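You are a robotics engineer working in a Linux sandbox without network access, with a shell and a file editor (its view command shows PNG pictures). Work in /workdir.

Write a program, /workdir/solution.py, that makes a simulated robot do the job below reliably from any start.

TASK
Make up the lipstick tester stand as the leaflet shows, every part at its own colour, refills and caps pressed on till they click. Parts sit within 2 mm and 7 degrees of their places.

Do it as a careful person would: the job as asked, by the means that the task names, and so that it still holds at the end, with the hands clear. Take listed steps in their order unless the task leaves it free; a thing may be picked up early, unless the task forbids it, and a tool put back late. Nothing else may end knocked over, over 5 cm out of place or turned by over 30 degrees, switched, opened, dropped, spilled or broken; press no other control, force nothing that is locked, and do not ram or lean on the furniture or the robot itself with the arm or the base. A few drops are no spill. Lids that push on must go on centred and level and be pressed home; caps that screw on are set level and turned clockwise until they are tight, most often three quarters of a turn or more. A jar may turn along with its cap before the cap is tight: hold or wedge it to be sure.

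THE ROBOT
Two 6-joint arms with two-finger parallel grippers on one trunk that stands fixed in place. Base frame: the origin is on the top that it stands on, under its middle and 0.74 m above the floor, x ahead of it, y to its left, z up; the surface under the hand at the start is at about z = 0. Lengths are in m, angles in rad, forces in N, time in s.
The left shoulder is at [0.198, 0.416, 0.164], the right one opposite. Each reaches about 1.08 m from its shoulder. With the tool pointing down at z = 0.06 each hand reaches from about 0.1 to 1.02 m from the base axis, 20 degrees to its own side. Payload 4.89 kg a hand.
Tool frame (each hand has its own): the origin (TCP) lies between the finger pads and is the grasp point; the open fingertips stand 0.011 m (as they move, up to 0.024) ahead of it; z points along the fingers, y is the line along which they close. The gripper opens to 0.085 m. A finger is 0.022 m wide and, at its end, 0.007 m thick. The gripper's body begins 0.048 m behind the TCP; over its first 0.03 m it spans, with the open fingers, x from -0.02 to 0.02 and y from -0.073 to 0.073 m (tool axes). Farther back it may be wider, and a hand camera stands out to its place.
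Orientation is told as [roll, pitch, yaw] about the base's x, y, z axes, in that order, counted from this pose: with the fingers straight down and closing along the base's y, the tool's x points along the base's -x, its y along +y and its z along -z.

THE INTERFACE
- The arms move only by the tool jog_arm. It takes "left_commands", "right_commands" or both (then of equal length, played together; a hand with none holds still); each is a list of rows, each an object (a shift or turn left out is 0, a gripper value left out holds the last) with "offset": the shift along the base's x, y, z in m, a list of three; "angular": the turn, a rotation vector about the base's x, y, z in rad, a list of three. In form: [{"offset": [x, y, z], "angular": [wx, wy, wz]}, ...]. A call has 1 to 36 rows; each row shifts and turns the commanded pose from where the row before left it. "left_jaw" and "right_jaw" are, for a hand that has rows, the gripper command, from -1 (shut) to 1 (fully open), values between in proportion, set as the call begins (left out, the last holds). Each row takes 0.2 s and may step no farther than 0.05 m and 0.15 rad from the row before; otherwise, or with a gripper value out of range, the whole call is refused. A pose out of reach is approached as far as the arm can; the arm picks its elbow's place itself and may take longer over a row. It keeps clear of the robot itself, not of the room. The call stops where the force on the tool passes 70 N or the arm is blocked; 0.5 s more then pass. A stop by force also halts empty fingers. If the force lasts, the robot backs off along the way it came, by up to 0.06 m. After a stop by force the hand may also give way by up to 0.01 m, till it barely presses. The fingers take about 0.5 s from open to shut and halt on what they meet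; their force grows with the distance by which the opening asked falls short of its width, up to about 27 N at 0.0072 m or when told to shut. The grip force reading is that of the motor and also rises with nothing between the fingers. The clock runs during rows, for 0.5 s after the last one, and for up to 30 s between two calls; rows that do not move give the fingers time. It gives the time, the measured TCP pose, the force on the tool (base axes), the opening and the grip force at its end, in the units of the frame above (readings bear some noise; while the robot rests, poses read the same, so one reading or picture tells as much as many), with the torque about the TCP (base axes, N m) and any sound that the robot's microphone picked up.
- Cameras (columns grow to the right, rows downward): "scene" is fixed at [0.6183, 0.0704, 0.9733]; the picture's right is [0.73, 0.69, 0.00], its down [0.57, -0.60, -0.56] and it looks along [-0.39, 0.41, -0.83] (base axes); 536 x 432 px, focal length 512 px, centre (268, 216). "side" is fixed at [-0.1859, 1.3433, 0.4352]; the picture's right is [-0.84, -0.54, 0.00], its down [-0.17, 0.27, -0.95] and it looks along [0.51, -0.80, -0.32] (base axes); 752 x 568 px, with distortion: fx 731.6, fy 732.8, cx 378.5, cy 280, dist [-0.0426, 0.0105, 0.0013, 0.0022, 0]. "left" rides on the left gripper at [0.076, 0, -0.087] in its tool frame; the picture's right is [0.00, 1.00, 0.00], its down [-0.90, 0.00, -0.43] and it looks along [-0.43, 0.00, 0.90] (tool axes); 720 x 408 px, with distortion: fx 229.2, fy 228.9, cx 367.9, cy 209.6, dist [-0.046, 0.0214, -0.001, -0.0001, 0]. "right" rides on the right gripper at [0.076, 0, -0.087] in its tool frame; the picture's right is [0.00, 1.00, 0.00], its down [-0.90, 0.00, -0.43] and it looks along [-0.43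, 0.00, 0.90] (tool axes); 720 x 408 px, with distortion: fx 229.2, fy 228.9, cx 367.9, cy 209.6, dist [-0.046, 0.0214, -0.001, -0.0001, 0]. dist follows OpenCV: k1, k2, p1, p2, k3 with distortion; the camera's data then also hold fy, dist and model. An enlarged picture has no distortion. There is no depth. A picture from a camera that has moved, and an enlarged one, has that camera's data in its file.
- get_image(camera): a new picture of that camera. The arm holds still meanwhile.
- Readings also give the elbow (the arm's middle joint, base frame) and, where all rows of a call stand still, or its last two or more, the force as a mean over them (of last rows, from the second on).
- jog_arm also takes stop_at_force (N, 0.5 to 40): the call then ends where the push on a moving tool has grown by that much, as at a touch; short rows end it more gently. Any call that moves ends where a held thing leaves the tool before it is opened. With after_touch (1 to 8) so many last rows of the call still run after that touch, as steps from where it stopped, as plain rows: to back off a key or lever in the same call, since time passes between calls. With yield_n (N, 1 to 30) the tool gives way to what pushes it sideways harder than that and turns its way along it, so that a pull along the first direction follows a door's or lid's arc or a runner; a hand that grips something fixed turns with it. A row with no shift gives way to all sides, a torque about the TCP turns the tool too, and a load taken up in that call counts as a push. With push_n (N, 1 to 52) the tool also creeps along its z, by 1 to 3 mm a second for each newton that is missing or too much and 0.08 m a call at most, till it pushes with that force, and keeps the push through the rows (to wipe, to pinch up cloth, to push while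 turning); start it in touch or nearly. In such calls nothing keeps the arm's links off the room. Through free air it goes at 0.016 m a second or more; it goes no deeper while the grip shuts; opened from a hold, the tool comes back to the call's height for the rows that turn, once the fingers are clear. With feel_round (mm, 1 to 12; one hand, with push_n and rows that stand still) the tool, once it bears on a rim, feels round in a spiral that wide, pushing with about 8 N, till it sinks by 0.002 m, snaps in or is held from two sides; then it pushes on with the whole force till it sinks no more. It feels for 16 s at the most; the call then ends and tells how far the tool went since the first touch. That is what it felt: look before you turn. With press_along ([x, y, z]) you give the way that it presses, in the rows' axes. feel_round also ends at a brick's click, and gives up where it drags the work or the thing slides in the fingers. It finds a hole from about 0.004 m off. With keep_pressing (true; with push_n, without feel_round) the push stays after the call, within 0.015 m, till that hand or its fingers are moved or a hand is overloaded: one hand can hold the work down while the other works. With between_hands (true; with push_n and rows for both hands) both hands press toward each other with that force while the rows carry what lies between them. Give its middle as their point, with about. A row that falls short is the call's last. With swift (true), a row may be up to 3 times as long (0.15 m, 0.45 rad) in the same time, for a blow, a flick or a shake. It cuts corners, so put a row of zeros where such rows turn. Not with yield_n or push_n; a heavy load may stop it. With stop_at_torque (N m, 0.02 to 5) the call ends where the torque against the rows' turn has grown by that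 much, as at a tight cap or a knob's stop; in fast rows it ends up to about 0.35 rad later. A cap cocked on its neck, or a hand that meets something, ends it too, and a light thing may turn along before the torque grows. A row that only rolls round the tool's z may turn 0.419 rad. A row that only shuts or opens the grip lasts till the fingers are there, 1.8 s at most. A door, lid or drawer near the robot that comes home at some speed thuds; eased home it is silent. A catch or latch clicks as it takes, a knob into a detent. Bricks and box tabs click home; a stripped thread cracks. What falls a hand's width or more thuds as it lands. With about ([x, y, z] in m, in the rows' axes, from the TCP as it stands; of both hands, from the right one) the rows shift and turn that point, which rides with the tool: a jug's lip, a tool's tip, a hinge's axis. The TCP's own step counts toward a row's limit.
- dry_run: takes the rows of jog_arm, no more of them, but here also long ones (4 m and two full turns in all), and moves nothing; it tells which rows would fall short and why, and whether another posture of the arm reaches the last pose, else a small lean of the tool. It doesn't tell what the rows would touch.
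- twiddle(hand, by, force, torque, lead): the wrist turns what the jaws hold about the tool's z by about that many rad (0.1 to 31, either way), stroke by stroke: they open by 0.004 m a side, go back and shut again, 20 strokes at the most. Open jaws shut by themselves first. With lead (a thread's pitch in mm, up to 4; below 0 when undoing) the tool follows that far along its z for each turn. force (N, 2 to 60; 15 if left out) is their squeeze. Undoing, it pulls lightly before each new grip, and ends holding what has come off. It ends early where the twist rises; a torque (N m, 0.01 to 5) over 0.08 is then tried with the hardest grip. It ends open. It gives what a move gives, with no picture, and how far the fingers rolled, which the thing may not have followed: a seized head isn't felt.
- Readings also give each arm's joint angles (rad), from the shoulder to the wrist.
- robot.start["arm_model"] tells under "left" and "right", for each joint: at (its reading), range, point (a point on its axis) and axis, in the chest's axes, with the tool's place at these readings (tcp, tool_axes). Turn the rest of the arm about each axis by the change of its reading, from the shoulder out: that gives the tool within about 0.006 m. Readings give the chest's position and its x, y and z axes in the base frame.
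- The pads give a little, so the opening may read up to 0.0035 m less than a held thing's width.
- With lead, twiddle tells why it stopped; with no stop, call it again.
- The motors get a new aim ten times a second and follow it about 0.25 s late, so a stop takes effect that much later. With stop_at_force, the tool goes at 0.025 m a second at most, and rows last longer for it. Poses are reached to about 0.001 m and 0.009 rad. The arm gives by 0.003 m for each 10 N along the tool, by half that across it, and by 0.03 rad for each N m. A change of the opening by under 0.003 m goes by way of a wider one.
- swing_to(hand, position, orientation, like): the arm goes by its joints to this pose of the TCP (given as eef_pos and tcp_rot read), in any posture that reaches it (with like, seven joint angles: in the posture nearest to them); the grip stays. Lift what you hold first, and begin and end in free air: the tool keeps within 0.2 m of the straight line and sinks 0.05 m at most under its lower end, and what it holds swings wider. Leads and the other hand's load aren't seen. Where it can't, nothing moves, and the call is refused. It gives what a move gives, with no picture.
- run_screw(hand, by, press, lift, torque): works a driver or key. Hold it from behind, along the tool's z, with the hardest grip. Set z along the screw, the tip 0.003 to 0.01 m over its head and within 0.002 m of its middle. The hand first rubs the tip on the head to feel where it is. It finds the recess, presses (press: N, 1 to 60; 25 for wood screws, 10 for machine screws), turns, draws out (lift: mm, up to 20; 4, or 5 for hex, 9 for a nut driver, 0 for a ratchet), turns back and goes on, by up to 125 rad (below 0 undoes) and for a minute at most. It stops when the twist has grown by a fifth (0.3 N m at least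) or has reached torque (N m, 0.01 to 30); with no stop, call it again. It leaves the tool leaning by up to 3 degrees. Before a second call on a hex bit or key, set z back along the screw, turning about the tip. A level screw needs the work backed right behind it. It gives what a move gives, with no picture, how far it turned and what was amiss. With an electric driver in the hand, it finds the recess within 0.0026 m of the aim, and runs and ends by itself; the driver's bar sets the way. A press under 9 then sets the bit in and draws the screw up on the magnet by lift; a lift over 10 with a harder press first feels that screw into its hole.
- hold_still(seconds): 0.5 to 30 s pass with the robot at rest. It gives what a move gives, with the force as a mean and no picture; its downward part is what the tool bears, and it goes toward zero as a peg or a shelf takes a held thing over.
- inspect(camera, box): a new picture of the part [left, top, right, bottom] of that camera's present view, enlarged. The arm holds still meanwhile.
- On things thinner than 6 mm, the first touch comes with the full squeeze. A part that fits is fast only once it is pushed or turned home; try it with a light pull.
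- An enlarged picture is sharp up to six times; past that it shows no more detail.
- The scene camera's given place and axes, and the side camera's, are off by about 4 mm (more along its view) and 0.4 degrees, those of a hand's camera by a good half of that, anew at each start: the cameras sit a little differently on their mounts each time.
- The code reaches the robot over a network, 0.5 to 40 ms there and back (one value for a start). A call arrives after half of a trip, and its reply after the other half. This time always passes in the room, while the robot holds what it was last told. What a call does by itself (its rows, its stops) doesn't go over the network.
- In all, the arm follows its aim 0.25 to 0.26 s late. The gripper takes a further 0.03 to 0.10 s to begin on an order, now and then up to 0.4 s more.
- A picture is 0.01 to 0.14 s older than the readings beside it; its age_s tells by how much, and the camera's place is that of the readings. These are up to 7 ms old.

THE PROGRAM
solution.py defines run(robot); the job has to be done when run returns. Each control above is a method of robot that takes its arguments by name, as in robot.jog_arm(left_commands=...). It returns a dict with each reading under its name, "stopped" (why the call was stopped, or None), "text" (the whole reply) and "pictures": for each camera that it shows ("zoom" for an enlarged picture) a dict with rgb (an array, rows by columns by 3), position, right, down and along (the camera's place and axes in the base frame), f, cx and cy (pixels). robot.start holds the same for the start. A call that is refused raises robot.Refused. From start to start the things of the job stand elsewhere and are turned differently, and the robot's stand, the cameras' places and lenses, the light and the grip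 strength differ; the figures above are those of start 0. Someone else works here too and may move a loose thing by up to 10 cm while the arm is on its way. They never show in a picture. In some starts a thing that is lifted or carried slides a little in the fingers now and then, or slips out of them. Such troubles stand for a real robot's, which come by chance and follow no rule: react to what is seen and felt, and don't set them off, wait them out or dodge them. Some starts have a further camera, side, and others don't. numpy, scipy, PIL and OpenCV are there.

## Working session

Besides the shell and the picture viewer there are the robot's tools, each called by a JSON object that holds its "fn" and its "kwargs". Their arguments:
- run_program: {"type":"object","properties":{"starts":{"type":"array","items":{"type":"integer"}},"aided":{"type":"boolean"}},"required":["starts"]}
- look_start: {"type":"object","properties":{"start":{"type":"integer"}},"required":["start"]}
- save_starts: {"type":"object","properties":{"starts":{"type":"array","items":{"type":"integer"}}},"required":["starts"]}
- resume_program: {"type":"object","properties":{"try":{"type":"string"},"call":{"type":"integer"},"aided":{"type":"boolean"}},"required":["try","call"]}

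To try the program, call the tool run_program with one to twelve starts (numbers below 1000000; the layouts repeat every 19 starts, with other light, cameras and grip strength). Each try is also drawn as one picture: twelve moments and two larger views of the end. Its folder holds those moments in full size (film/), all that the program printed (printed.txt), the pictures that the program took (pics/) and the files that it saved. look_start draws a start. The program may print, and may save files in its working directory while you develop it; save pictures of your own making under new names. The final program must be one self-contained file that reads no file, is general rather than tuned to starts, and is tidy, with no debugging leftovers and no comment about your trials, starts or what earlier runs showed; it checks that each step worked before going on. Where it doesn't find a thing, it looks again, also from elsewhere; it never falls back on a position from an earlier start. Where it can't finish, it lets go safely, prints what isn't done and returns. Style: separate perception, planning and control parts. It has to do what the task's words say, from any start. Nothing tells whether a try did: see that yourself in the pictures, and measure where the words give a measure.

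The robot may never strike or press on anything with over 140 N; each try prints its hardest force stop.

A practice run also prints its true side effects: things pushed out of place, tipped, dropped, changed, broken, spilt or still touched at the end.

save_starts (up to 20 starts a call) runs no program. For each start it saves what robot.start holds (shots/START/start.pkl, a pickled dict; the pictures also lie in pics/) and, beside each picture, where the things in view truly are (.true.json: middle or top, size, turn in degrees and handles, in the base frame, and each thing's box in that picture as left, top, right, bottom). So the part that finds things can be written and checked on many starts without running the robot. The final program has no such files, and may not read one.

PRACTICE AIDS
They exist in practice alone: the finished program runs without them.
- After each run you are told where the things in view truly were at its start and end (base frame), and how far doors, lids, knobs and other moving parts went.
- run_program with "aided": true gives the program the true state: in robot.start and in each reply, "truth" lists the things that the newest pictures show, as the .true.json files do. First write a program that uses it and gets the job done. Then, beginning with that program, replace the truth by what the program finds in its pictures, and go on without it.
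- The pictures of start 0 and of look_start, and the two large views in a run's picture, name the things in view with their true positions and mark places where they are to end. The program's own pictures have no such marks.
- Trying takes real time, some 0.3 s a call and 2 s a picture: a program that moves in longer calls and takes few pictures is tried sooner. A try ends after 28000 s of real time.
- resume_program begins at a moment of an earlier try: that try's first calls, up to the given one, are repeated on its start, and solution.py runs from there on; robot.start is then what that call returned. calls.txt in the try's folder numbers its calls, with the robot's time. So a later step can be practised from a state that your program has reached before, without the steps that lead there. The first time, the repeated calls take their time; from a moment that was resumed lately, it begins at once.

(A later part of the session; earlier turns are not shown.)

```bash
cd /workdir; cat src/e_map*
```

```text
LEVELS = np.array([0.004, 0.015, 0.026, 0.04, 0.055, 0.07, 0.085, 0.1, 0.115])
TALL_SLOPE, BOARD_AREA, WALL, DROP = 2.0, 0.035, 1.0, 0.2
FIRM = 60


def disc(radius):
    return cv2.getStructuringElement(cv2.MORPH_ELLIPSE, (2 * int(round(radius / TABLE_GRID.cell)) + 1,) * 2)


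def footprint(points):
    """The cells of the table that lie under the hull of some points."""
    mask = np.zeros(TABLE_GRID.shape, np.uint8)
    cv2.fillConvexPoly(mask, np.int32(np.round(16 * cv2.convexHull(np.float32(TABLE_GRID.cells(points))))), 1, shift=4)
    return mask > 0


class Clutter:
    """How high things that are no part of the job may stand, carved out from where views show bare table."""

    def __init__(self, bases):
        self.bases = bases
        self.bare, self.sight = np.zeros((2, len(LEVELS)) + TABLE_GRID.shape, np.float32)

    def add(self, view, known):
        bare = np.uint8(view["table"] > 0.4)
        for thing in known:
            if view.faces(thing.corners):
                grown = thing.corners + 0.005 * unit(thing.corners - thing.middle)
                cv2.fillConvexPoly(bare, cv2.convexHull(np.int32(view.project(grown))), 1)
        bare = np.float32(cv2.erode(bare, np.ones((3, 3), np.uint8))) * view["open"]
        for k, level in enumerate(LEVELS):
            self.bare[k] += TABLE_GRID.warp(view, bare, level)
            self.sight[k] += TABLE_GRID.warp(view, view["open"], level)

    def maps(self, holder):
        """The heights, and the mask of free table.

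        A large patch of clutter is a leaflet's board, which leans back; all beyond the table's far edge counts as wall.
        """
        free = self.bare > np.clip(0.3 * self.sight, 0.6, 2.6)
        free[:3] &= np.logical_and.accumulate(free[3::-1])[:0:-1]
        labels, _ = ndimage.label(cv2.morphologyEx(np.uint8(free[0]), cv2.MORPH_OPEN, disc(0.012)))
        table = labels == 1 + np.bincount(labels.ravel(), minlength=2)[1:].argmax()
        within = footprint(np.array([TABLE_GRID.point(*cell) for cell in np.argwhere(table)[::7]]))
        blocked = ~free[0] & (cv2.erode(np.uint8(within), disc(0.045)) > 0)
        for base in self.bases:
            blocked &= ~footprint(base + circle(0.11))
        if holder:
            blocked &= ~footprint(carry(holder.pose, square(0.086, 0.03)))
        blocked = cv2.morphologyEx(np.uint8(blocked), cv2.MORPH_OPEN, np.ones((3, 3), np.uint8))
        inward = cv2.distanceTransform(np.uint8((blocked > 0) | ~cv2.dilate(np.uint8(table), disc(0.003)).astype(bool)), cv2.DIST_L2, 3) * TABLE_GRID.cell
        hull = np.where(free.any(0), LEVELS[free.argmax(0)], np.minimum(LEVELS[-1] + TALL_SLOPE * inward, 0.28))
        labels, _ = ndimage.label(blocked)
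        board = (blocked > 0) & (np.bincount(labels.ravel())[labels] * TABLE_GRID.cell ** 2 > BOARD_AREA)
        front = ndimage.grey_closing(np.where(board.any(1), board.argmax(1), board.shape[1]), 41)
        behind = (np.arange(board.shape[1]) - front[:, None]) * TABLE_GRID.cell
        hull = np.where(board & (behind > -0.007), np.minimum(hull, 0.015 + TALL_SLOPE * behind), hull)
        walls = np.arange(TABLE_GRID.shape[1]) > np.percentile(np.nonzero(table)[1], 99.9) + 0.02 / TABLE_GRID.cell
        return cv2.dilate(np.float32(hull * blocked + WALL * walls), disc(0.003)), table


@dataclass
class Scene:
    """All that is known of the table: the stand with the parts seated in it, the loose parts and the clutter."""
    stand: Thing
    colours: list
    clutter: np.ndarray
    table: np.ndarray
    rack: Thing = None
    holder: Thing = None
    loose: dict = field(default_factory=dict)
    seated: set = field(default_factory=set)
    rejected: list = field(default_factory=list)
    searched: list = field(default_factory=list)

    @property
    def edge_row(self):
        """The row of cells along the table's left edge."""
        return np.flatnonzero(self.table.sum(1) > 50).max()

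    def seat(self, kind, colour):
        """A part as it stands when it is home."""
        x, y = (0, SLOT_Y) if kind == "sign" else (slot_x(self.colours.index(colour)), WELL_Y)
        return Thing(kind, colour, self.stand.pose @ frame((x, y, SEAT[kind])))

    def fixtures(self):
        return [self.stand] + [self.seat(*key) for key in sorted(self.seated)]

    def supports(self):
        return [thing for thing in (self.stand, self.rack) if thing]

    def over_seat(self, part):
        """Whether a part stands in its seat, home or not."""
        offset = origin(part.pose) - origin(self.seat(*part.key).pose)
        return norm(offset[:2]) < 0.003 and offset[2] < MOUTH[part.kind] - SEAT[part.kind] - 0.004 and part.tilt < 0.1

    def topmost(self):
        """The seated parts that have no other seated on them."""
        above = {"case": "refill", "refill": "cap"}
        return [(kind, colour) for kind, colour in sorted(self.seated) if (above.get(kind), colour) not in self.seated]

    def note(self, parts):
        """Takes in loose parts that new views show; what was taken for clutter in their places is dropped."""
        for part in parts:
            if part.key not in self.loose and self.clutter is not None:
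                self.clutter[cv2.dilate(np.uint8(footprint(part.corners)), disc(0.012)) > 0] = 0
            self.loose[part.key] = part
            if part.kind == "sign" and abs(origin(part.pose)[2] - SIGN_FOOT) < 0.002 and part.tilt < 0.1:
                self.holder = Thing("holder", "", standing(origin(part.pose) * (1, 1, 0), bearing(part.pose[:3, 0])))

    def things(self, but=None):
        """All known things but one part, and but the refill that this part would cover."""
        covered = ("refill", but[1]) if but and but[0] == "cap" else None
        things = self.fixtures() + list(self.loose.values()) + [self.rack, self.holder]
        return [thing for thing in things if thing and thing.key not in (but, covered)]

    def relief(self, but=None):
        """The height of what stands on each cell of the table; beyond its left edge there is a drop."""
        heights = self.clutter.copy()
        beyond = heights[self.edge_row + 3:]
        beyond[beyond == 0] = -DROP
        for thing in self.things(but):
            for solid in SHAPES[thing.kind]:
                points = carry(thing.pose, solid.points)
                under = footprint(points)
                heights[under] = np.maximum(heights[under], points[:, 2].max())
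        return heights


def survey_scene(views, stand, colours, bases):
    """Builds the scene from views of the whole table."""
    rack, sign = find_rack(views), find_sign(views)
    scene = Scene(stand, colours, None, None, rack)
    scene.note(find_parts(views, scene) + [sign] * bool(sign))
    clutter = Clutter([base * (1, 1, 0) for base in bases])
    for view in views:
        clutter.add(view, [thing for thing in scene.things() if thing.kind not in ("sign", "holder")])
    scene.clutter, scene.table = clutter.maps(scene.holder)
    return scene


def pale_places(views, scene, point):
    """Groups of places round a point that are pale from all sides and belong to nothing known, the nearest group first."""
    levels, heights, shares = np.array([0.003, 0.018, 0.033, 0.048, 0.063, 0.1]), scene.relief(SIGN), []
    searched = footprint(point + circle(0.24)) & (cv2.dilate(np.uint8(scene.table), disc(0.03)) > 0) & (scene.clutter < 0.03)
    for level in levels:
        sight = sum(TABLE_GRID.warp(v, v["open"], level) for v in views)
        share = np.float32(sum(TABLE_GRID.warp(v, v["pale"] * v["open"], level) for v in views) / np.maximum(sight, 2))
        shares.append((cv2.dilate(share, disc(0.006)) * searched * (heights < level + 0.008))[::4, ::4])
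    labels, count = ndimage.label(np.array(shares) > 0.55, np.ones((3, 3, 3)))
    depth, groups = ndimage.uniform_filter(np.array(shares), (1, 5, 5)), []
    for cells in (np.argwhere(labels == k + 1) for k in range(count)):
        best = cells[np.argsort(-depth[tuple(cells.T)])[:400]]
        groups += [np.array([TABLE_GRID.point(4 * row, 4 * column) + levels[k] * Z for k, row, column in best])] * (len(best) > 12)
    return sorted(groups, key=lambda places: norm(places - point).min())[:3]


def sign_guesses(places, views, count=4):
    """Unlike poses of the sign with its middle at one of some places, in which it covers pale pixels and has none round it."""
    yaw, tilt, roll = (a.ravel() for a in np.meshgrid(*map(np.radians, (range(0, 360, 12), range(0, 91, 10), (0, 12, -12, 90)))))
    attitudes = Rotation.from_euler("ZXY", np.c_[yaw, tilt, roll][(tilt < 1.5) | (roll == 0)]).as_matrix()
    face = np.array([(x, 0, z) for x in (-0.06, -0.03, 0.03, 0.06) for z in (-0.04, 0, 0.04)])
    rim = np.array([(x, 0, z) for x in (-0.082, -0.05, 0.05, 0.082) for z in (-0.062, -0.03, 0.03, 0.062) if (abs(x) > 0.07) != (abs(z) > 0.05)])
    lowest = places[:, 2:] - 0.07 * abs(attitudes[:, 2, 0]) - 0.05 * abs(attitudes[:, 2, 2])
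    rows, columns = np.nonzero((lowest > -0.008) & ((lowest < 0.034) | (places[:, 2:] > 0.09)))
    poses, merits, found = frame(places[rows], attitudes[columns]), [], []
    for some in np.array_split(poses, len(poses) // 20000 + 1):
        inner, outer = carry(some, face), carry(some, rim)
        merits.append(sum((v.sample("pale", inner) - v.sample("table", inner)).mean(1) - 0.7 * v.sample("pale", outer).mean(1) for v in views))
    for pose in poses[np.argsort(-np.concatenate(merits))[:300]] @ frame(-HEIGHT["sign"] / 2 * Z):
        sign = Thing("sign", "", pose)
        if len(found) < count and all(norm(sign.corners[:, None] - other.corners).min(0).max() > 0.025 for other in found):
            found.append(sign)
    return found


def sign_as_it_rests(sign, views, others):
    """The sign with its round corners at the end where the views show them, and flat on the table if it is nearly so."""
    def square_foot(way):
        tips = carry(way.pose, np.array([(x, 0, 0.0015) for x in (-0.0685, 0.0685)]))
        return np.mean(np.concatenate([v.sample("pale", tips)[v.unhidden(tips, others, 0.001)] for v in views] + [[0.5]]))
    sign = max(sign, turned_over(sign), key=lambda way: square_foot(way) + 2 * way.pose[2, 2] ** 3)
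    if abs(sign.corners[:, 2]).max() < 0.011:
        return fit_edges(replace(sign, pose=flat_sign(sign.middle, bearing(sign.pose[:3, 2]))), views, "xyw", others)
    return fit_edges(sign, views, "xyzts", others)


def find_fallen_sign(views, scene, point):
    """The header sign somewhere round a point, however it stands, leans or lies."""
    others, fits = scene.things(SIGN), []
    plain = [view.without([scene.rack.corners] if scene.rack else []) for view in views]
    for places in pale_places(plain, scene, point):
        for guess in sign_guesses(places, plain):
            rough = fit_shape(guess, plain, "xyzts", (0.008, 0.008, 0.005, 0.004, 0.003, 0.002, 0.001))
            sign = sign_as_it_rests(fit_edges(rough, views, "xyzts", others, (0.008, 0.005, 0.003)), views, others)
            shown = sum(view.unhidden(sign.corners, (), 0).mean() > 0.7 for view in views)
            if shown > 1 and sign.corners[:, 2].min() > -0.004 and scene.table[footprint(sign.middle + circle(0.04, 8))].any():
                fits.append(replace(sign, score=0.7 * sign.score + 0.3 * rough.score))
    return max(fits, key=lambda sign: sign.score, default=None)


def leads(key, views, scene):
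    """Places worth a close look for a missing part: spare spots of its colour, and new things on the bare table."""
    known, last, clutter = scene.things(key), scene.loose.get(key), Clutter([])
    for view in views:
        clutter.add(view, known)
    bare = cv2.erode(np.uint8(scene.table & (scene.clutter == 0)), disc(0.006)) > 0
    covered = bare & (clutter.sight[0] > 1.5) & (clutter.bare[0] < 0.25 * clutter.sight[0])
    _, _, stats, middles = cv2.connectedComponentsWithStats(cv2.morphologyEx(np.uint8(covered), cv2.MORPH_OPEN, disc(0.003)))
    found = [(TABLE_GRID.point(*middle[::-1]), min(area / (600 if key == SIGN else 40), 1)) for middle, area in zip(middles[1:], stats[1:, 4])]
    for point, near in spare_spots(views, key[1], known) if key != SIGN else ():
        old = scene.clutter[footprint(point + circle(0.012, 8))].any()
        found.append((point * (1, 1, 0), 0.1 if old else 0.5 + 0.15 * len(near)))
    found = [(Thing(*key, flat_sign(point, 0.0)) if key == SIGN else Thing("spot", "", frame(point)), merit) for point, merit in found]
    if key == SIGN:
        signs = find_sign(views), last and find_fallen_sign(best_views(views, last.middle) or views, scene, last.middle)
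        found += [(sign, 2.5 * sign.score) for sign in signs if sign]
    spots = []
    for spot, _ in sorted(found, key=lambda lead: (norm(lead[0].middle - last.middle) if last else 0) - lead[1]):
        if all(norm(spot.middle - other.middle) > 0.03 for other in spots + scene.searched):
            spots.append(spot)
    return spots


def locate_stand(views, scene):
    """The stand wherever it may be in these views, or None."""
    stand = find_stand(views, scene.colours)[0]
    if stand:
        others = replace(scene, stand=stand).fixtures()[1:]
        stand = fit_edges(stand, best_views(views, stand.middle, 3) or views, "xyw", others, (0.005, 0.003, 0.0015))
    return stand if stand and stand.score > 0.35 else None


def hiding(scene, thing):
    """The known things that may hide some of this one."""
    return [other for other in scene.things() if other.key != thing.key and norm(other.middle - thing.middle) < 0.16]


def see_loose(part, view, scene):
    """A loose part as one close view shows it; None if it is no longer there."""
    free = posture(part)
    rough = fit_shape(part, [view], free.replace("z", "").replace("t", ""))
    seen = max((fit_edges(start, [view], free, hiding(scene, part)) for start in (part, rough)), key=lambda fit: fit.score)
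    if "z" in free:
        seen = settled(seen, view.eye, scene.supports())
        seen = fit_edges(seen, [view], posture(seen).replace("z", ""), hiding(scene, part), (0.001, 0.0007))
    there = seen.score > 0.6 or seen.score > 0.25 and Window(view, seen).likeness(seen, False) > 0.35
    return mouth_found(seen, [view], hiding(scene, part)) if there else None


def fit_in_hand(part, view, moves, stiffness, reaches=(0.002, 0.0012, 0.0007)):
    """Fits a part between the pads, and scores it by the edges that a slide would shift."""
    part = fit_edges(part, [view], moves, (), reaches, stiffness)
    edges = Edges(part, view, 0.0012)
    telling = 0.05 + (edges.ways @ axes(part.pose).T @ view.tool[:3, 1]) ** 2
    found = np.minimum(2.5 * edges.weights, edges.trust) * np.exp(-(edges.errors(part.pose) / 3.5) ** 2)
    return replace(part, score=float(telling @ found / (telling @ edges.trust + 1)))


def see_gripped(part, view):
    """A part that the fingers have just closed on, and that still rests on its surface; None if it is not there."""
    closing = view.tool[:3, 1]
    moves = 0.001 * np.array([np.r_[closing, 0 * X], np.r_[unit(np.cross(closing, Z)), 0 * X], np.r_[Z, 0 * X]])
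    fits = [fit_in_hand(replace(part, pose=nudged(part, far * moves[1])), view, moves, (10, 1, FIRM)) for far in (0, -2.5, 2.5, -5, 5, -8, 8)]
    seen = max(fits, key=lambda fit: fit.score - 20 * norm(fit.middle - part.middle))
    return seen if seen.score > 0.5 else see_held(replace(seen, score=1.0), view)


def see_held(part, view):
    """A part in the fingers: it is where it was gripped, unless the view shows clearly that it slid or swung."""
    closing = view.tool[:3, 1]
    axis = max(part.pose[:3, 2], -view.tool[:3, 2], key=lambda way: abs(way @ closing) < 0.85)
    pivot, lever = np.cross(closing, part.middle - origin(view.tool)), norm(origin(part.pose) - origin(view.tool))
    moves = 0.001 * np.array([np.r_[closing, 0 * X], np.r_[axis, 0 * X], np.r_[np.cross(closing, axis), 0 * X], np.r_[pivot, closing] / lever])
    firm = fit_in_hand(part, view, moves, (10, FIRM, FIRM, FIRM), (0.001, 0.0007))
    if firm.score > max(part.score - 0.08, 0.6):
        return firm

    def best(start, move, offsets, stiffness):
        starts = (replace(start, pose=nudged(start, far * move)) for far in offsets)
        return max((fit_in_hand(start, view, moves, stiffness) for start in starts), key=lambda fit: fit.score)
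    swings, loose = 3 * np.arange(-int(75 * lever), int(75 * lever) + 1), (10, 0.5, FIRM, 0.5)
    slid = best(part, moves[1], (0, -3, -6, -9, -13), (10, 0, FIRM, FIRM))
    swung = max(best(part, moves[3], swings, loose), best(slid, moves[3], swings, loose), key=lambda fit: fit.score)
    swung = best(swung, moves[1], (0, -3, 3, -6), loose)
    anyhow = best(fit_shape(part, [view], moves), moves[2], (0, -2, 2), (10, 1, 1, 1))
    seen = max(zip((firm, slid, swung, anyhow), (0, 0.08, 0.15, 0.22)), key=lambda fit: fit[0].score - fit[1])[0]
    return seen if seen.score > 0.3 else None


def see_stand(view, scene, held=None):
    """The stand as one close view shows it: the known one if the view shows too little of it, None if it has moved."""
    others = scene.fixtures()[1:] + [held] * bool(held)
    stand = fit_edges(scene.stand, [view], "xyw", others, (0.003, 0.0015, 0.0008))
    marks = [carry(stand.pose, square(0.008, 0.004, slot_x(k), SWATCH_Y) + STAND_TOP * Z) for k in range(4)]
    coloured = np.concatenate([view.sample(colour, points)[view.unhidden(points, others, 0.002)] for colour, points in zip(scene.colours, marks)])
    if len(coloured) > 2 and coloured.mean() < 0.3:
        return None
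    return stand if len(coloured) > 5 and stand.score > 0.6 else scene.stand


def see_seated(key, views, scene):
    """A part as it stands in its seat, home or higher; None if the views do not show it there."""
    seat = scene.seat(*key)
    others = [other for other in scene.fixtures() if other.key != key and other.key != ("refill", seat.colour)]
    alone = [[view] for view in views if key != SIGN or abs(unit(view.eye - seat.middle) @ seat.pose[:3, 1]) > 0.15]
    for some in [views] * (len(views) > 1) + alone:
        fits = [fit_edges(replace(seat, pose=shifted(seat.pose, up * Z)), some, "xyz", others, stiffness=(20, 20, 0))
                for up in (0, 0.004, 0.008, 0.012)]
        best = max(fits, key=lambda fit: fit.score - 10 * norm(fit.middle - seat.middle))
        if best.score > (0.5 if len(some) == len(views) else 0.58):
            return mouth_found(best, some, others)
    return None


def is_home(part, scene):
    return bool(part) and part.tilt < 0.1 and abs(part.middle - scene.seat(*part.key).middle).max() < 0.003
```

```bash
cd /workdir; cat src/f_plan* | head -240
```

```text
# ======================================================================================
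# Planning
# ======================================================================================

GRIP_FROM = {"case": 0.018, "refill": 0.0235, "cap": 0.018, "sign": 0.074}
LYING_HEIGHT = {"case": 0.011, "refill": 0.0105, "cap": 0.0105}
LIKE_TURNS = {"case": 4, "refill": 24, "cap": 24, "sign": 2}
WIDE, AJAR = 0.018, 0.009
HOVER, SAFE_HEIGHT = 0.06, 0.115
MARGINS = (0.0, 0.003, 0.006, 0.009, 0.015, 0.024)
FINGER_COST = np.array([np.inf, 8, 3, 1.2, 0.5, 0.1, 0])
BODY_COST = np.array([np.inf, 20, 8, 3, 1.5, 0.4, 0])
SET_DOWN_COST, LAY_DOWN_COST = 5.0, 15.0


@functools.lru_cache(maxsize=64)
def hand_skin(opening):
    """Points on the fingers, and on the rest of the hand."""
    solids = hand_solids(opening)
    return (np.concatenate([s.skin(0.005) for s in solids if s.high > -0.025]),
            np.concatenate([s.skin(0.011) for s in solids if s.high <= -0.025]))


@dataclass(eq=False)
class Hold:
    """A way to hold a part: the tool's pose in its frame, and the opening on the way there."""
    pose: np.ndarray
    width: float
    opening: float
    doubt: float
    turns: int
    lean: float
    bite: float
    fits: bool


def make_hold(part, lean, bite=0.009, start=None, play=WIDE, askew=False):
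    """The tool leans about its closing line; the pads begin at a height on the part and bite so far past its axis."""
    kind, rotation = part.kind, turn(np.radians(lean) * Y) @ DOWN
    height = (start or GRIP_FROM[kind]) + bite * abs(rotation[2, 2]) + PAD_HALF_WIDTH * abs(rotation[0, 2])
    pose = frame(height * Z + (bite - tip_reach(WIDTH[kind])) * rotation[:, 2], rotation)
    shallow = max(0.009 - bite - 0.008 * abs(rotation[2, 2]) * (abs(lean) > 42), 0)
    edge_on = kind == "sign" and lean > -5
    doubt = 200 * shallow + 20 * (0.009 - bite) + 200 * (WIDE - play) + 3 * askew + bool(start) + 2 * edge_on
    return Hold(pose, WIDTH[kind], WIDTH[kind] * (1.4 if askew else 1) + play, doubt, 24 if askew else LIKE_TURNS[kind], lean, bite,
                not start and not askew and -30 <= lean <= 76)


def usual_holds(part):
    leans = (0, 10, -10, 20, -20, 30, -30, 40) + (() if part.kind == "sign" else (50, 60, 68, 75, -45, -55))
    bites = (0.009,) if part.tilt < 0.3 or part.kind == "sign" else (0.009, 0.006, 0.004, 0.0025, 0.001)
    return [make_hold(part, lean, bite) for lean in leans for bite in bites]


def corner_holds(sign, play=WIDE, higher=0.0):
    """Holds all along the sign's top edge and round its upper corners."""
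    return [replace(hold, pose=shifted(hold.pose, aside * X + higher * Z), doubt=hold.doubt + 20 * abs(aside) + 200 * higher, fits=True)
            for hold in (make_hold(sign, lean, play=play) for lean in range(-60, 91, 15))
            for aside in (-0.052, -0.03, 0, 0.03, 0.052) if aside * hold.lean > 0 or abs(hold.lean) <= 30]


def awkward_holds(part):
    """Holds for a part that is hard to get at; most are only good for moving it to a better place."""
    if part.kind == "sign":
        return corner_holds(part) + corner_holds(part, AJAR) + corner_holds(part, AJAR, 0.01)
    if part.tilt < 0.3:
        return [make_hold(part, lean, bite, None, play, askew) for lean in (-45, -30, -15, 0, 15, 30, 40, 50, 60)
                for play in (WIDE, AJAR) for bite, askew in ((0.009, False), (0.005, False), (0.001, False), (0.009, True), (-0.004, False))
                if part.kind == "case" or (bite > 0.002 and not askew)]
    if part.tilt > np.pi - 0.3:
        return [make_hold(part, side * lean, bite, start, play) for side in (1, -1) for lean in (120, 132, 144, 162, 180)
                for bite in (0.009, 0.004, 0.001) for start in (0.002, 0.008) for play in (WIDE, AJAR)]
    return [make_hold(part, side * lean, bite, start, play) for side in (1, -1) for lean in range(28, 156, 8)
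            for bite in (0.008, 0.004, 0.001, -0.001) for start in (None, 0.016, 0.010, 0.004) for play in (WIDE, AJAR)]


def endwise_holds(part):
    """Holds by the two ends, for a part that lies along something; a refill's bullet is touched only as a last resort."""
    length = HEIGHT[part.kind]
    return [Hold(frame(length / 2 * Z + (bite - tip_reach(length)) * X + aside * Y, np.array([side * Y, side * Z, X]).T),
                 length, length + play, 2 + 200 * (WIDE - play) + 20 * (part.kind == "refill"), 24, 0, bite, False)
            for side in (1, -1) for aside in (0, 0.007, -0.007) for bite in (0.006, 0.002) for play in (WIDE, AJAR)]


def span(part, tool):
    """How far apart a part keeps the fingers."""
    return (HEIGHT if abs(part.pose[:3, 2] @ tool[:3, 1]) > 0.85 else WIDTH)[part.kind]


def fills(opening, part, tool):
    return max(span(part, tool) - 0.0055, 0.0015) < opening < span(part, tool) + 0.011


def ways_to_hold(part):
    """Families of holds, the better ones first, each with the part as the closing fingers will turn it."""
    yield part, usual_holds(part)
    yield part, awkward_holds(part)
    if part.kind != "sign" and abs(part.pose[2, 2]) < 0.6:
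        yield replace(part), endwise_holds(part)
    if part.kind != "sign" and abs(part.pose[2, 2]) < 0.2:
        for skew in np.radians([20, -20, 40, -40]):
            play = AJAR + (2 * PAD_HALF_WIDTH * abs(np.sin(skew)) + WIDTH[part.kind]) / np.cos(skew) - WIDTH[part.kind]
            holds = [make_hold(part, side * lean, bite, HEIGHT[part.kind] / 2 - PAD_HALF_WIDTH + 0.003 * (part.kind == "refill"), play)
                     for side in (1, -1) for lean in range(28, 156, 8) for bite in (0.005, 0.001)]
            yield replace(part, pose=nudged(part, np.r_[0 * X, skew * Z])), [replace(hold, doubt=3 + 5 * abs(skew)) for hold in holds]


def like_poses(part, count):
    """The poses that differ from a part's own by equal turns about its axis."""
    return part.pose @ standing(np.zeros(3), np.arange(count) * 2 * np.pi / count)


def backed(poses, distance):
    return poses @ frame(-distance * Z)


def rise(part):
    """How far a part has to go straight up to come free."""
    return 0.012 if part.corners[:, 2].min() < 0.003 else 0.03


def clamped(part, tool, opening):
    """A part as the closing fingers leave it: midway between them and square to their pads, or a case by two corners."""
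    inside = np.linalg.inv(tool) @ part.pose
    if span(part, tool) > WIDTH[part.kind]:
        return replace(part, pose=shifted(part.pose, tool[:3, 1] * ((origin(tool) - part.middle) @ tool[:3, 1])))
    axis = unit(inside[:3, 2] * (1, 0, 1))
    squared = frame(carry(inside, HEIGHT[part.kind] / 2 * Z[None])[0] * (1, 0, 1) - HEIGHT[part.kind] / 2 * axis,
                    np.stack([np.cross(Y, axis), Y, axis], -1))
    askew = part.kind == "case" and part.tilt < 0.3 and opening > WIDTH["case"] + 0.005
    return replace(part, pose=tool @ squared @ standing(np.zeros(3), askew * np.pi / 4))


def nearest_like(goal, pose):
    """Of the poses that look the same as a goal, the one nearest to this pose."""
    spin = bearing((axes(goal.pose).T @ axes(pose))[:, 1]) - np.pi / 2
    spin -= wrap(spin, 2 * np.pi / LIKE_TURNS[goal.kind]) * (goal.kind in ("case", "sign"))
    return goal.pose @ standing(np.zeros(3), spin)


def load_points(part, tool):
    """Points on a held part, in the tool's frame."""
    return carry(np.linalg.inv(tool), part.skin(0.008))


def survey_pose(base, reach, azimuth, height):
    """The tool pointing down, with the wide side of the picture along the arm."""
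    return pointing_down(base * (1, 1, 0) + reach * heading(azimuth) + height * Z, azimuth - np.pi / 2)


def next_part(scene, base, setbacks):
    """The part to do next: of the first unfinished step, the one with the fewest setbacks and the nearest seat.

    A cap that will stand in the shoulder's way goes last in its step.
    """
    def rank(key):
        reach = norm((scene.seat(*key).middle - base)[:2])
        return setbacks[key] // 3, key[0] == "cap" and reach < 0.21, reach
    return next((min(set(step) - scene.seated, key=rank) for step in STEPS if not scene.seated.issuperset(step)), None)


class Planner:
    """Chooses grasps, places and routes that keep clear of the robot's body and of what stands on the table."""

    def __init__(self, arm, others, scene, part_key=None):
        self.arm, self.others, self.scene = arm, others, scene
        self.heights, self.rests = scene.relief(part_key), {}
        self.grown = np.array([cv2.dilate(self.heights, disc(margin)) for margin in MARGINS + (0.045,)])
        points = np.concatenate([thing.skin(0.015) for thing in scene.things(part_key) if thing.kind != "stand"] + [np.zeros((0, 3))])
        self.tall = points[(points[:, 2] > 0.07) & (norm(points - arm.base) < 0.3)]
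        self.bounds = TABLE_GRID.low + TABLE_GRID.cell * np.percentile(np.argwhere(scene.table)[:, ::-1], (0.1, 99.9), 0)

    def room(self, points, layers=slice(len(MARGINS))):
        """How many of the margins all points (in the last but one axis) keep."""
        cells = np.clip(np.int32(TABLE_GRID.cells(points) + 0.5), 0, np.array(TABLE_GRID.shape[::-1]) - 1)
        return (points[..., 2] > self.grown[layers][:, cells[..., 1], cells[..., 0]] + 0.0012).all(-1).sum(0)

    def shoulder_cost(self, q, points):
        gap = self.arm.shoulder_gap(q, points)
        return np.where(gap > 0.002, 5 * ramp(gap, 0.022, 0.002), np.inf)

    def elbow_cost(self, q):
        """The camera does not see what stands on the floor behind the arm, so the elbow should stay near the table."""
        ends = np.stack(self.arm.capsules(q)[5][:2], -2)[..., :2]
        return 14 * ramp(abs(ends - np.clip(ends, *self.bounds)).sum(-1).max(-1), 0.2, 0.28) ** 2

    def cost(self, poses, opening, load=None):
        """What each tool pose costs for being near to things; infinite where it is not allowed."""
        fingers, body = hand_skin(round(opening, 3))
        cost = np.full(len(poses), np.inf)
        outposts = np.concatenate([square(PAD_HALF_WIDTH, opening / 2 + out) + (tip_reach(opening) - back) * Z
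                                   for out, back in ((0, 0), (0.008, 0), (0.015, 0.01), (0.03, 0.036))])
        index = np.flatnonzero(self.room(carry(poses, outposts), slice(1)))
        if len(index) > 600:
            cost[index] = np.concatenate([self.cost(poses[some], opening, load) for some in np.array_split(index, len(index) // 300)])
            return cost
        q = self.arm.joints(poses[index])
        gap = self.arm.clearance(np.nan_to_num(q, nan=9.0), opening, self.others)
        index, q, gap = (a[gap > 0.003] for a in (index, q, gap))
        wrist = np.concatenate([np.linspace(a, b, 5, axis=-2) - r * Z for a, b, r in self.arm.capsules(q)[6:9]], -2)
        cost[index] = (2 * ramp(gap, 0.025, 0.007) + 8 * ramp(gap, 0.007, 0.003) + self.shoulder_cost(q, self.tall) + self.elbow_cost(q)
                       + np.where(self.room(wrist, slice(-1, None)), 0, np.inf) + BODY_COST[self.room(carry(poses[index], body))])
        if load is not None:
            cost[index] += self.shoulder_cost(q, carry(poses[index], load))
            fingers = np.concatenate([fingers, load])
        cost[index] += FINGER_COST[self.room(carry(poses[index], fingers))]
        return cost

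    def worst(self, stages):
        """The greatest cost of each candidate over several stages, each given as poses and opening."""
        cost = np.zeros(len(stages[0][0]))
        for poses, opening in stages:
            good = np.isfinite(cost)
            cost[good] = np.maximum(cost[good], self.cost(poses[good], opening))
        return cost

    def sight(self, poses, thing):
        """For each tool pose, the share of a thing's upper half that the camera sees past the other things."""
        points = np.linspace(thing.middle, thing.ends[1], 3)
        lines = np.linspace(points, carry(poses, CAMERA_EYE[None]), 90, axis=-2)
        return self.room(lines[..., 5:, :], slice(1)).mean(-1)

    def effort(self, poses, q):
        """A small cost for leaning the tool and for moving the joints far."""
        lean = np.arccos(np.clip(-poses[:, 2, 2], -1, 1))
        return lean + 0.5 * ramp(-poses[:, 2, 0], 0, 1) + 0.15 * np.nan_to_num(abs(self.arm.joints(poses) - q).max(-1))

    def picks(self, part, holds, q):
        """For each hold that can be had: its cost, the best tool pose for it, and the hold; the cheapest first."""
        found = []
        for width, opening, turns in sorted({(hold.width, hold.opening, hold.turns) for hold in holds}):
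            group = [hold for hold in holds if (hold.width, hold.opening, hold.turns) == (width, opening, turns)]
            poses = (like_poses(part, turns) @ np.array([hold.pose for hold in group])[:, None]).reshape(-1, 4, 4)
            cost = self.worst([(poses, opening), (poses, width), (shifted(poses, rise(part) * Z), width)]
                              + [(backed(poses, HOVER * share), opening) for share in (0.3, 0.6, 1)]) + self.effort(poses, q)
            good = np.isfinite(cost)
            cost[good] += 1.5 * (1 - self.sight(poses[good], part))
            found += [(costs.min() + hold.doubt, options[costs.argmin()], hold) for hold, costs, options
```

```bash
cd /workdir; cat src/f_plan* | tail -n +241; cat src/g_hand*
```

```text
                      in zip(group, cost.reshape(-1, turns), poses.reshape(-1, turns, 4, 4)) if np.isfinite(costs.min())]
        return sorted(found, key=lambda pick: pick[0])

    def lowering(self, part, goals, hold, lift, q):
        """The cost of lowering a held part to each of these goals, letting go and rising again."""
        poses, opening = goals @ hold, span(part, part.pose @ hold) + AJAR
        return self.worst([(shifted(poses, lift * share * Z), opening) for share in (0, 0.3, 0.6, 1)]) + self.effort(poses, q)

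    def fitting(self, part, hold, q):
        """The cost of pressing a held part home, and the best pose of the part for that."""
        goals = like_poses(self.scene.seat(*part.key), LIKE_TURNS[part.kind])
        cost = self.lowering(part, goals, hold, SAFE_HEIGHT - SEAT[part.kind], q)
        marks = carry(np.linalg.inv(shifted(goals @ hold, 0.03 * Z)), swatch_middles(self.scene.stand.pose)).reshape(-1, 3)
        hidden = np.any([solid.hides(CAMERA_EYE, marks, 0.005) for solid in hand_solids(WIDTH[part.kind])[1:]], 0)
        cost += 0.3 * hidden.reshape(-1, 4).sum(1) + 2 * ramp(hold[2, 2], -0.6, -0.25)
        cost += self.shoulder_cost(np.nan_to_num(self.arm.joints(goals @ hold)), self.scene.seat(*part.key).skin(0.015))
        return cost.min(), goals[cost.argmin()]

    def pressing(self, part, q):
        """The best way to grip a part that stands in its seat, in the form that transfer gives."""
        picks = self.picks(part, [make_hold(part, lean, play=AJAR) for lean in (0, 15, -15, 30, -30, 45)], q)
        return (*picks[0][1:], True) if picks else None

    def free_spots(self, near, count=5):
        """Places on the table with room all round, within easy reach, the nearest first."""
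        room = cv2.distanceTransform(np.uint8(self.scene.table & (self.heights == 0)), cv2.DIST_L2, 5) * TABLE_GRID.cell
        cells = np.argwhere(room[::4, ::4] > 0.03) * 4
        points = np.c_[TABLE_GRID.low + TABLE_GRID.cell * cells[:, ::-1], np.zeros(len(cells))]
        reach = norm((points - self.arm.base)[:, :2])
        cost = norm(points - near) + 12 * np.maximum(0.08 - room[tuple(cells.T)], 0) + 5 * np.maximum(abs(reach - 0.36) - 0.1, 0)
        spots = []
        for point in points[np.argsort(cost)[:800]]:
            if len(spots) < count and all(norm(point - spot) > 0.05 for spot in spots):
                spots.append(point)
        return spots

    def resting_poses(self, part, q):
        """Poses for a part on free spots: upright, lying and on its head, each with the cost of going on from there."""
        if part.key not in self.rests:
            spots = standing(np.reshape(self.free_spots(part.middle * (1, 1, 0)), (-1, 1, 3)), np.radians(np.arange(0, 360, 15))).reshape(-1, 4, 4)
            level = frame(LYING_HEIGHT[part.kind] * Z - HEIGHT[part.kind] / 2 * X, turn(np.pi / 2 * Y))
            lying = (spots[:, None] @ level @ standing(np.zeros(3), np.arange(4) * np.pi / 2)).reshape(-1, 4, 4)
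            hold = make_hold(part, 56, 0.0025)
            onward = self.worst([(backed(lying @ hold.pose, far), hold.opening) for far in (0, HOVER)]) + self.effort(lying @ hold.pose, q)
            self.rests[part.key] = (np.concatenate([spots, lying, spots @ frame(HEIGHT[part.kind] * Z, DOWN)]),
                                    np.r_[np.zeros(len(spots)), LAY_DOWN_COST + onward.reshape(-1, 4).min(1).repeat(4), np.full(len(spots), 3 * LAY_DOWN_COST)])
        return self.rests[part.key]

    def setting_down(self, part, hold, q):
        """The cost of putting a held part on a free spot, and its pose there."""
        goals, onward = self.resting_poses(part, q)
        cost = self.lowering(part, goals, hold, 0.04, q) + onward
        return (cost.min(), goals[cost.argmin()]) if len(goals) else (np.inf, None)

    def transfer(self, part, q, reluctance=0.0, homeward=True):
        """The best way to take a part: its cost, then the tool's pose, the hold and whether it can go home in that hold."""
        least, best, detour = np.inf, None, None
        for turned, holds in ways_to_hold(part):
            picks = self.picks(turned, holds, q) if least > SET_DOWN_COST + 3 + LAY_DOWN_COST * (turned is not part) else []
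            for cost, pose, hold in picks:
                if homeward and hold.fits and cost < least:
                    cost += self.fitting(part, hold.pose, self.arm.joints(pose))[0]
                    if cost < least:
                        least, best = cost, (pose, hold, True)
            if part.kind == "sign" or least < SET_DOWN_COST + 2:
                continue
            upright = replace(part, pose=np.eye(4))
            detour = detour or SET_DOWN_COST + reluctance + min(20, *(self.fitting(part, hold.pose, q)[0] for hold in usual_holds(upright)))
            for cost, pose, hold in sorted({(pick[2].lean, pick[2].bite > 0.005): pick for pick in picks[::-1]}.values(), key=lambda pick: pick[0]):
                if cost + detour < least:
                    cost += detour + self.setting_down(part, hold.pose, self.arm.joints(pose))[0]
                    if cost < least:
                        least, best = cost, (pose, hold, False)
        return least, best

    def blocker(self, part, q):
        """The loose neighbour that is most in the way of taking a part, if it could be taken without such neighbours."""
        near = [other for other in self.scene.loose.values()
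                if other.key != part.key and other.kind != "sign" and norm(other.middle - part.middle) < 0.12]
        cleared = replace(self.scene, loose={key: other for key, other in self.scene.loose.items() if other not in near})
        plan = near and Planner(self.arm, self.others, cleared, part.key).transfer(part, q)[1]
        if not plan:
            return None
        hand = carry(plan[0], np.concatenate(hand_skin(round(plan[1].opening, 3))))
        return min(near, key=lambda other: segment_distance(hand, *other.ends).min())

    def overhang_cost(self, sign, poses, q):
        """The cost of taking the sign home from each of these poses, in which it lies out over the table's edge."""
        cost = np.full(len(poses), np.inf)
        for hold in corner_holds(sign):
            tools = (poses[:, None] @ like_poses(replace(sign, pose=np.eye(4)), 2) @ hold.pose).reshape(-1, 4, 4)
            taking = self.worst([(backed(tools, far), hold.opening) for far in (0, -0.005, HOVER)]).reshape(-1, 2).min(1)
            if np.isfinite(taking).any():
                cost = np.minimum(cost, taking + hold.doubt + self.fitting(sign, hold.pose, q)[0])
        return cost

    def slide_path(self, sign, q):
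        """Poses in which a fallen sign slides past everything to the table's left edge, where the fingers can take it; or None."""
        yaws = np.radians(np.arange(0, 360, 15))
        rows, columns = np.mgrid[self.scene.edge_row - 6:0:-4, :TABLE_GRID.shape[1]:4]
        places = np.stack([columns, rows, 0 * rows], -1) * TABLE_GRID.cell + np.r_[TABLE_GRID.low, 0]
        reach = norm((places - self.arm.base)[..., :2])
        toll = 1 + 50 * (ramp(reach, 0.23, 0.19) + ramp(reach, 0.66, 0.72) + ramp(places[..., 0] - self.bounds[0, 0], 0.12, 0.06))
        toll += 2 * (cv2.dilate(self.heights, disc(0.11)) > 0.09)[rows, columns]
        offsets, taken = np.stack(np.meshgrid(*[np.arange(-32, 33) * TABLE_GRID.cell] * 2, [0]), -1)[:, :, 0], np.float32(self.grown[2] > 0)
        covers = [np.float32((abs(offsets @ heading(yaw)) < 0.05) & (abs(offsets @ heading(yaw + np.pi / 2)) < 0.07)) for yaw in yaws]
        toll = toll + 3 * np.sqrt([abs(cv2.filter2D(taken, -1, cover)[rows, columns]) for cover in covers])
        first = (np.argmin(abs(wrap(yaws - bearing(sign.pose[:3, 2])))), *np.unravel_index(np.argmin(norm(places - sign.middle)), reach.shape))
        total = np.full(toll.shape, np.inf)
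        total[first] = 0
        for _ in range(120):
            total = np.minimum(total, ndimage.minimum_filter(total, 3, mode=("wrap", "nearest", "nearest")) + toll)
        ends = np.argwhere(np.isfinite(total[:, 0]) & (abs(places[0, :, 0] - self.arm.base[0] - 0.36) < 0.14) & (np.arange(reach.shape[1]) % 2 == 0))
        cost = 0.03 * total[:, 0][tuple(ends.T)] + self.overhang_cost(sign, flat_sign(places[0, ends[:, 1]], yaws[ends[:, 0]]), q)
        if not np.isfinite(cost).any():
            return None
        nodes, steps = [np.insert(ends[cost.argmin()], 1, 0)], np.array(list(itertools.product((-1, 0, 1), repeat=3)))
        while total[tuple(nodes[-1])] > 0:
            near = np.c_[(nodes[-1][0] + steps[:, 0]) % len(yaws), np.clip(nodes[-1][1:] + steps[:, 1:], 0, np.array(reach.shape) - 1)]
            nodes.append(near[np.argmin(total[tuple(near.T)] + 0.1 * norm(steps))])
        return np.array([flat_sign(sign.middle, bearing(sign.pose[:3, 2]))] + [flat_sign(places[r, c], yaws[k]) for k, r, c in nodes[-2::-1]])

    def dragging(self, sign, path):
        """Tool poses that press on the sign with the open fingertips and take it as far along a path as they can."""
        best, edge = (np.inf, []), TABLE_GRID.point(self.scene.edge_row, 0)[1]
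        for x, z, yaw in ((0, 0.05, 0), (0, 0.014, 0), (0, 0.086, 0), (0.056, 0.05, np.pi / 2), (-0.056, 0.05, np.pi / 2)):
            for spin in (yaw, yaw + np.pi):
                press = np.linalg.inv(flat_sign(0 * X, 0.0)) @ pointing_down((z - 0.05, x, WIDTH["sign"] + tip_reach(FULL_OPENING)), spin)
                tools, tips = path @ press, np.array([(0, y, tip_reach(FULL_OPENING)) for y in (-0.046, 0.046)])
                levels = carry(replace(sign, pose=nearest_like(sign, path[0])).pose @ press, tips)[:, 2]
                high = np.maximum(levels.max() - WIDTH["sign"], 0) * (norm(origin(path) - origin(path[0])) < 0.06)
                cost = self.cost(shifted(tools, high[:, None] * Z + 0.002 * Z), FULL_OPENING)
                jumps = np.r_[0, abs(np.diff(self.arm.joints(tools), axis=0)).max(1)]
                count = np.logical_and.accumulate(np.isfinite(cost) & (jumps < 1) & (carry(tools, tips)[..., 1].min(1) < edge - 0.012)).sum()
                if count > 1:
                    worth = cost[:count].max() + len(path) - count + 300 * np.ptp(levels) + 0.5 * (z != 0.05 or x != 0)
                    best = min(best, (worth, shifted(tools[:count], high[0] * Z)), key=lambda b: b[0])
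        return best[1]

    def climbs(self, pose, height, opening, load):
        """The best way from a pose up to where the hand and its load pass over everything, and its cost."""
        points = np.concatenate(hand_skin(round(opening, 3)) + (() if load is None else (load,)))
        up = max(0.0, height - carry(pose, points)[:, 2].min())
        out = unit((origin(pose) - self.arm.base) * (1, 1, 0))
        ways = [between(pose, shifted(pose, up * Z + far * out), 8) for far in (0, 0.03, 0.06, 0.1, 0.15, -0.04, -0.08)]
        ways += [between(pose, backed(pose, far), 8) for far in (0.06, 0.12) if far * -pose[2, 2] >= up]
        costs = self.cost(np.concatenate(ways), opening, load).reshape(len(ways), 8)
        stuck = np.logical_and.accumulate(np.isinf(costs), 1) & (np.arange(8) < 5) & np.isfinite(self.arm.joints(np.array(ways))).all(-1)
        costs = np.where(stuck, 100, costs)[:, 1:].mean(1) + 2 * norm(origin(np.array(ways)[:, -1]) - origin(pose))
        return ways[costs.argmin()], costs.min()

    def route(self, start, goal, opening, load=None):
        """Legs of tool poses from start to goal: straight if it is near, else up, across by the joints and down."""
        direct = between(start, goal, 8)
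        if norm(origin(goal) - origin(start)) < 0.07 and norm(rotvec(axes(goal) @ axes(start).T)) < 0.5:
            if np.isfinite(self.cost(direct[1:], opening, load)).all():
                return [direct]
        best = (np.inf, None)
        for height in (SAFE_HEIGHT + 0.015, 0.18, 0.24, 0.30):
            (up, first), (down, last) = (self.climbs(pose, height, opening, load) for pose in (start, goal))
            if not np.isfinite(first + last):
                continue
            ends = self.arm.joints(np.array([up[-1], down[-1]]))
            for stops in self.detours(ends, height):
                across = self.arm.links(np.concatenate([np.linspace(a, b, int(abs(b - a).max() / 0.05) + 2)[1:]
                                                        for a, b in zip(stops, stops[1:])]))["pose"]
                cost = self.cost(across, opening, load).max() + 0.3 * len(stops) + 5 * height
                best = min(best, (cost, [up, across, between(down[-1], goal, 8)]), key=lambda b: b[0])
                if best[0] < 3.5:
                    return best[1]
        return best[1]

    def detours(self, ends, height):
        """Joint postures to pass through: none, then ones with the tool upright at an easy reach."""
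        yield ends
        for reach in (0.32, 0.42):
            easy = self.arm.joints(pointing_down(self.arm.base * (1, 1, 0) + reach * X + (height + 0.07) * Z, 0.0))
            first, last = (np.r_[end[0], easy[1:5], end[5]] for end in ends)
            yield ends[0], (first + last) / 2, ends[1]
            yield ends[0], first, last, ends[1]

    def viewpoints(self, thing, opening, q, count, height, load=None):
        """Tool poses from which the camera looks down on a thing from different sides."""
        point = thing.middle
        yaws, aside = (a.ravel() for a in np.meshgrid(np.radians(np.arange(0, 360, 20)), (0.0, 0.06, 0.12, 0.18)))
        out = unit((point - self.arm.base) * (1, 1, 0))
        poses = pointing_down(point * (1, 1, 0) + height * Z + aside[:, None] * out + 0.02 * heading(yaws), yaws)
        if thing.kind == "sign":
            poses, aside = np.concatenate([poses @ frame(side * Y) for side in (0.11, -0.11)]), np.tile(aside, 2)
        eyes = carry(poses, CAMERA_EYE[None])[:, 0]
        toward_fingers = -dot(poses[:, :3, 0], unit(point - eyes))
        cost = (self.cost(poses, opening, load) + self.effort(poses, q) + 10 * aside
                + 12 * ramp(toward_fingers, 0.45, 0.65) + 5 * (1 - self.sight(poses, thing)))
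        chosen = []
        while len(chosen) < count and np.isfinite(cost.min()):
            chosen.append(poses[cost.argmin()])
            cost = cost + 6 * ramp(norm(eyes - eyes[cost.argmin()]), 0.15, 0.0)
        return chosen


# ======================================================================================
# Control
# ======================================================================================

FAST, GENTLE, SLOW, CREEP = 0.045, 0.02, 0.005, 0.001
PARKED = np.array([0.5, 0.0, 1.05, 2.62, np.pi / 2])


class Trouble(Exception):
    """A step did not go as planned; the robot has to look again."""


class Hand:
    """One arm with its gripper and its camera."""

    def __init__(self, robot, name):
        self.robot, self.name, self.arm = robot, name, Arm(name, robot.start)
        self.reply, self.clicked = robot.start, False
        self.aim = self.pose
        self.camera = Camera(robot.start["pictures"][name], self.pose)

    @property
    def pose(self):
        return frame(self.reply[self.name + "_eef_pos"], Rotation.from_euler("xyz", self.reply[self.name + "_tcp_rot"]).as_matrix() @ DOWN)

    @property
    def q(self):
        return np.array(self.reply[self.name + "_joint angles"])[Arm.JOINTS]

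    @property
    def opening(self):
        return self.reply[self.name + "_gripper_width"]

    @property
    def force(self):
        return np.array(self.reply[self.name + "_force"])

    def play(self, rows, **options):
        """Runs rows of jog_arm; tells whether they ran to their end."""
        for first in range(0, len(rows), 36):
            self.reply = self.robot.jog_arm(**{self.name + "_commands": rows[first:first + 36]}, **options)
            self.clicked |= any(sound in str(self.reply.get("heard")) for sound in ("snap", "click"))
            if self.reply["stopped"] or any("out of reach" in key for key in self.reply):
                self.aim = self.pose
                return False
        return True

    def rows_along(self, path, step):
        """Rows of even length that lead from the present aim through the poses of a path."""
        poses = np.concatenate([self.aim[None], path])
        shifts, turns = np.diff(origin(poses), axis=0), rotvec(axes(poses[1:]) @ np.swapaxes(axes(poses[:-1]), 1, 2))
        done = np.r_[0, np.cumsum(np.maximum(norm(shifts) / step, norm(turns) / min(0.14, 0.03 + 4 * step)) + 1e-9)]
        at = np.interp(np.linspace(0, done[-1], int(done[-1]) + 2), done, np.arange(len(poses)))
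        leg = np.minimum(at.astype(int), len(path) - 1)
        share = (at - leg)[:, None]
        places, rotations = origin(poses[leg]) + share * shifts[leg], turn(share * turns[leg]) @ axes(poses[leg])
        self.aim = path[-1]
        return [{"offset": shift.tolist(), "angular": spin.tolist()}
                for shift, spin in zip(np.diff(places, axis=0), rotvec(rotations[1:] @ np.swapaxes(rotations[:-1], 1, 2)))]

    def travel(self, legs):
        """Moves through free air, gently on the legs up and down and fast across; tells whether it arrived."""
        rows = []
        for k, leg in enumerate(legs):
            rows += self.rows_along(leg, FAST if k == 1 else GENTLE) + [{}]
        if self.play(rows) and norm(origin(self.pose) - origin(legs[-1][-1])) < 0.012:
            return True
        self.aim = self.pose
        return False

    def swing(self, *goals):
        """Moves through free air by the joints."""
        stops = self.arm.joints(np.array([self.aim, *goals]))
        path = self.arm.links(np.concatenate([np.linspace(a, b, 30)[1:] for a, b in zip(stops, stops[1:])]))["pose"]
        return self.play(self.rows_along(path, FAST) + [{}])

    def shift_to(self, goal, step, **options):
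        """Moves straight to a pose, and learns from where the tool ends how it follows its aim."""
        arrived = self.play(self.rows_along(goal[None], step), **options)
        if arrived and step <= SLOW and norm(origin(self.pose) - origin(goal)) < 0.003:
            self.aim = frame(origin(goal) + 0.3 * (origin(self.pose) - origin(goal)), axes(self.pose))
        return arrived

    def feel_round(self):
        """With the held part bearing on a rim, feels round for the hole."""
        self.play([{}] * 3, push_n=8, feel_round=5, press_along=[0, 0, -1])
        self.aim = self.pose

    def drag(self, path):
        """Leads the tool through some poses while it presses down on what lies under it."""
        self.play([{}] * 3 + self.rows_along(path, 2 * SLOW), push_n=14)
        self.aim = self.pose

    def set_opening(self, opening):
        self.play([{}, {}], **{self.name + "_jaw": float(np.clip(2 * opening / FULL_OPENING - 1, -1, 1))})

    def view(self, points=None):
        """A new picture: the whole one, or enlarged round some points of the room."""
        if points is None:
            picture = self.robot.get_image(camera=self.name)["pictures"][self.name]
        else:
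            picture = self.robot.inspect(camera=self.name, box=self.box_round(points))["pictures"]["zoom"]
        return View(picture, self.pose, self.opening, self.camera, self.arm.capsules(self.q)[:5])

    def box_round(self, points):
        picture = self.robot.start["pictures"][self.name]
        size = np.array(picture["rgb"].shape[1::-1])
        inside = carry(np.linalg.inv(self.pose), points) - CAMERA_EYE
        seen = inside @ self.camera.mount
        pixels = picture["f"] * seen[:, :2] / np.maximum(seen[:, 2:], 0.02) + (picture["cx"], picture["cy"])
        low, high = np.clip(pixels.min(0) - 14, 0, size), np.clip(pixels.max(0) + 14, 0, size)
        half = size / 2 * np.clip(((high - low) / size).max(), 0.33, 0.95)
        middle = np.clip((low + high) / 2, half, size - half)
        return [int(v) for v in np.r_[middle - half, middle + half]]
```

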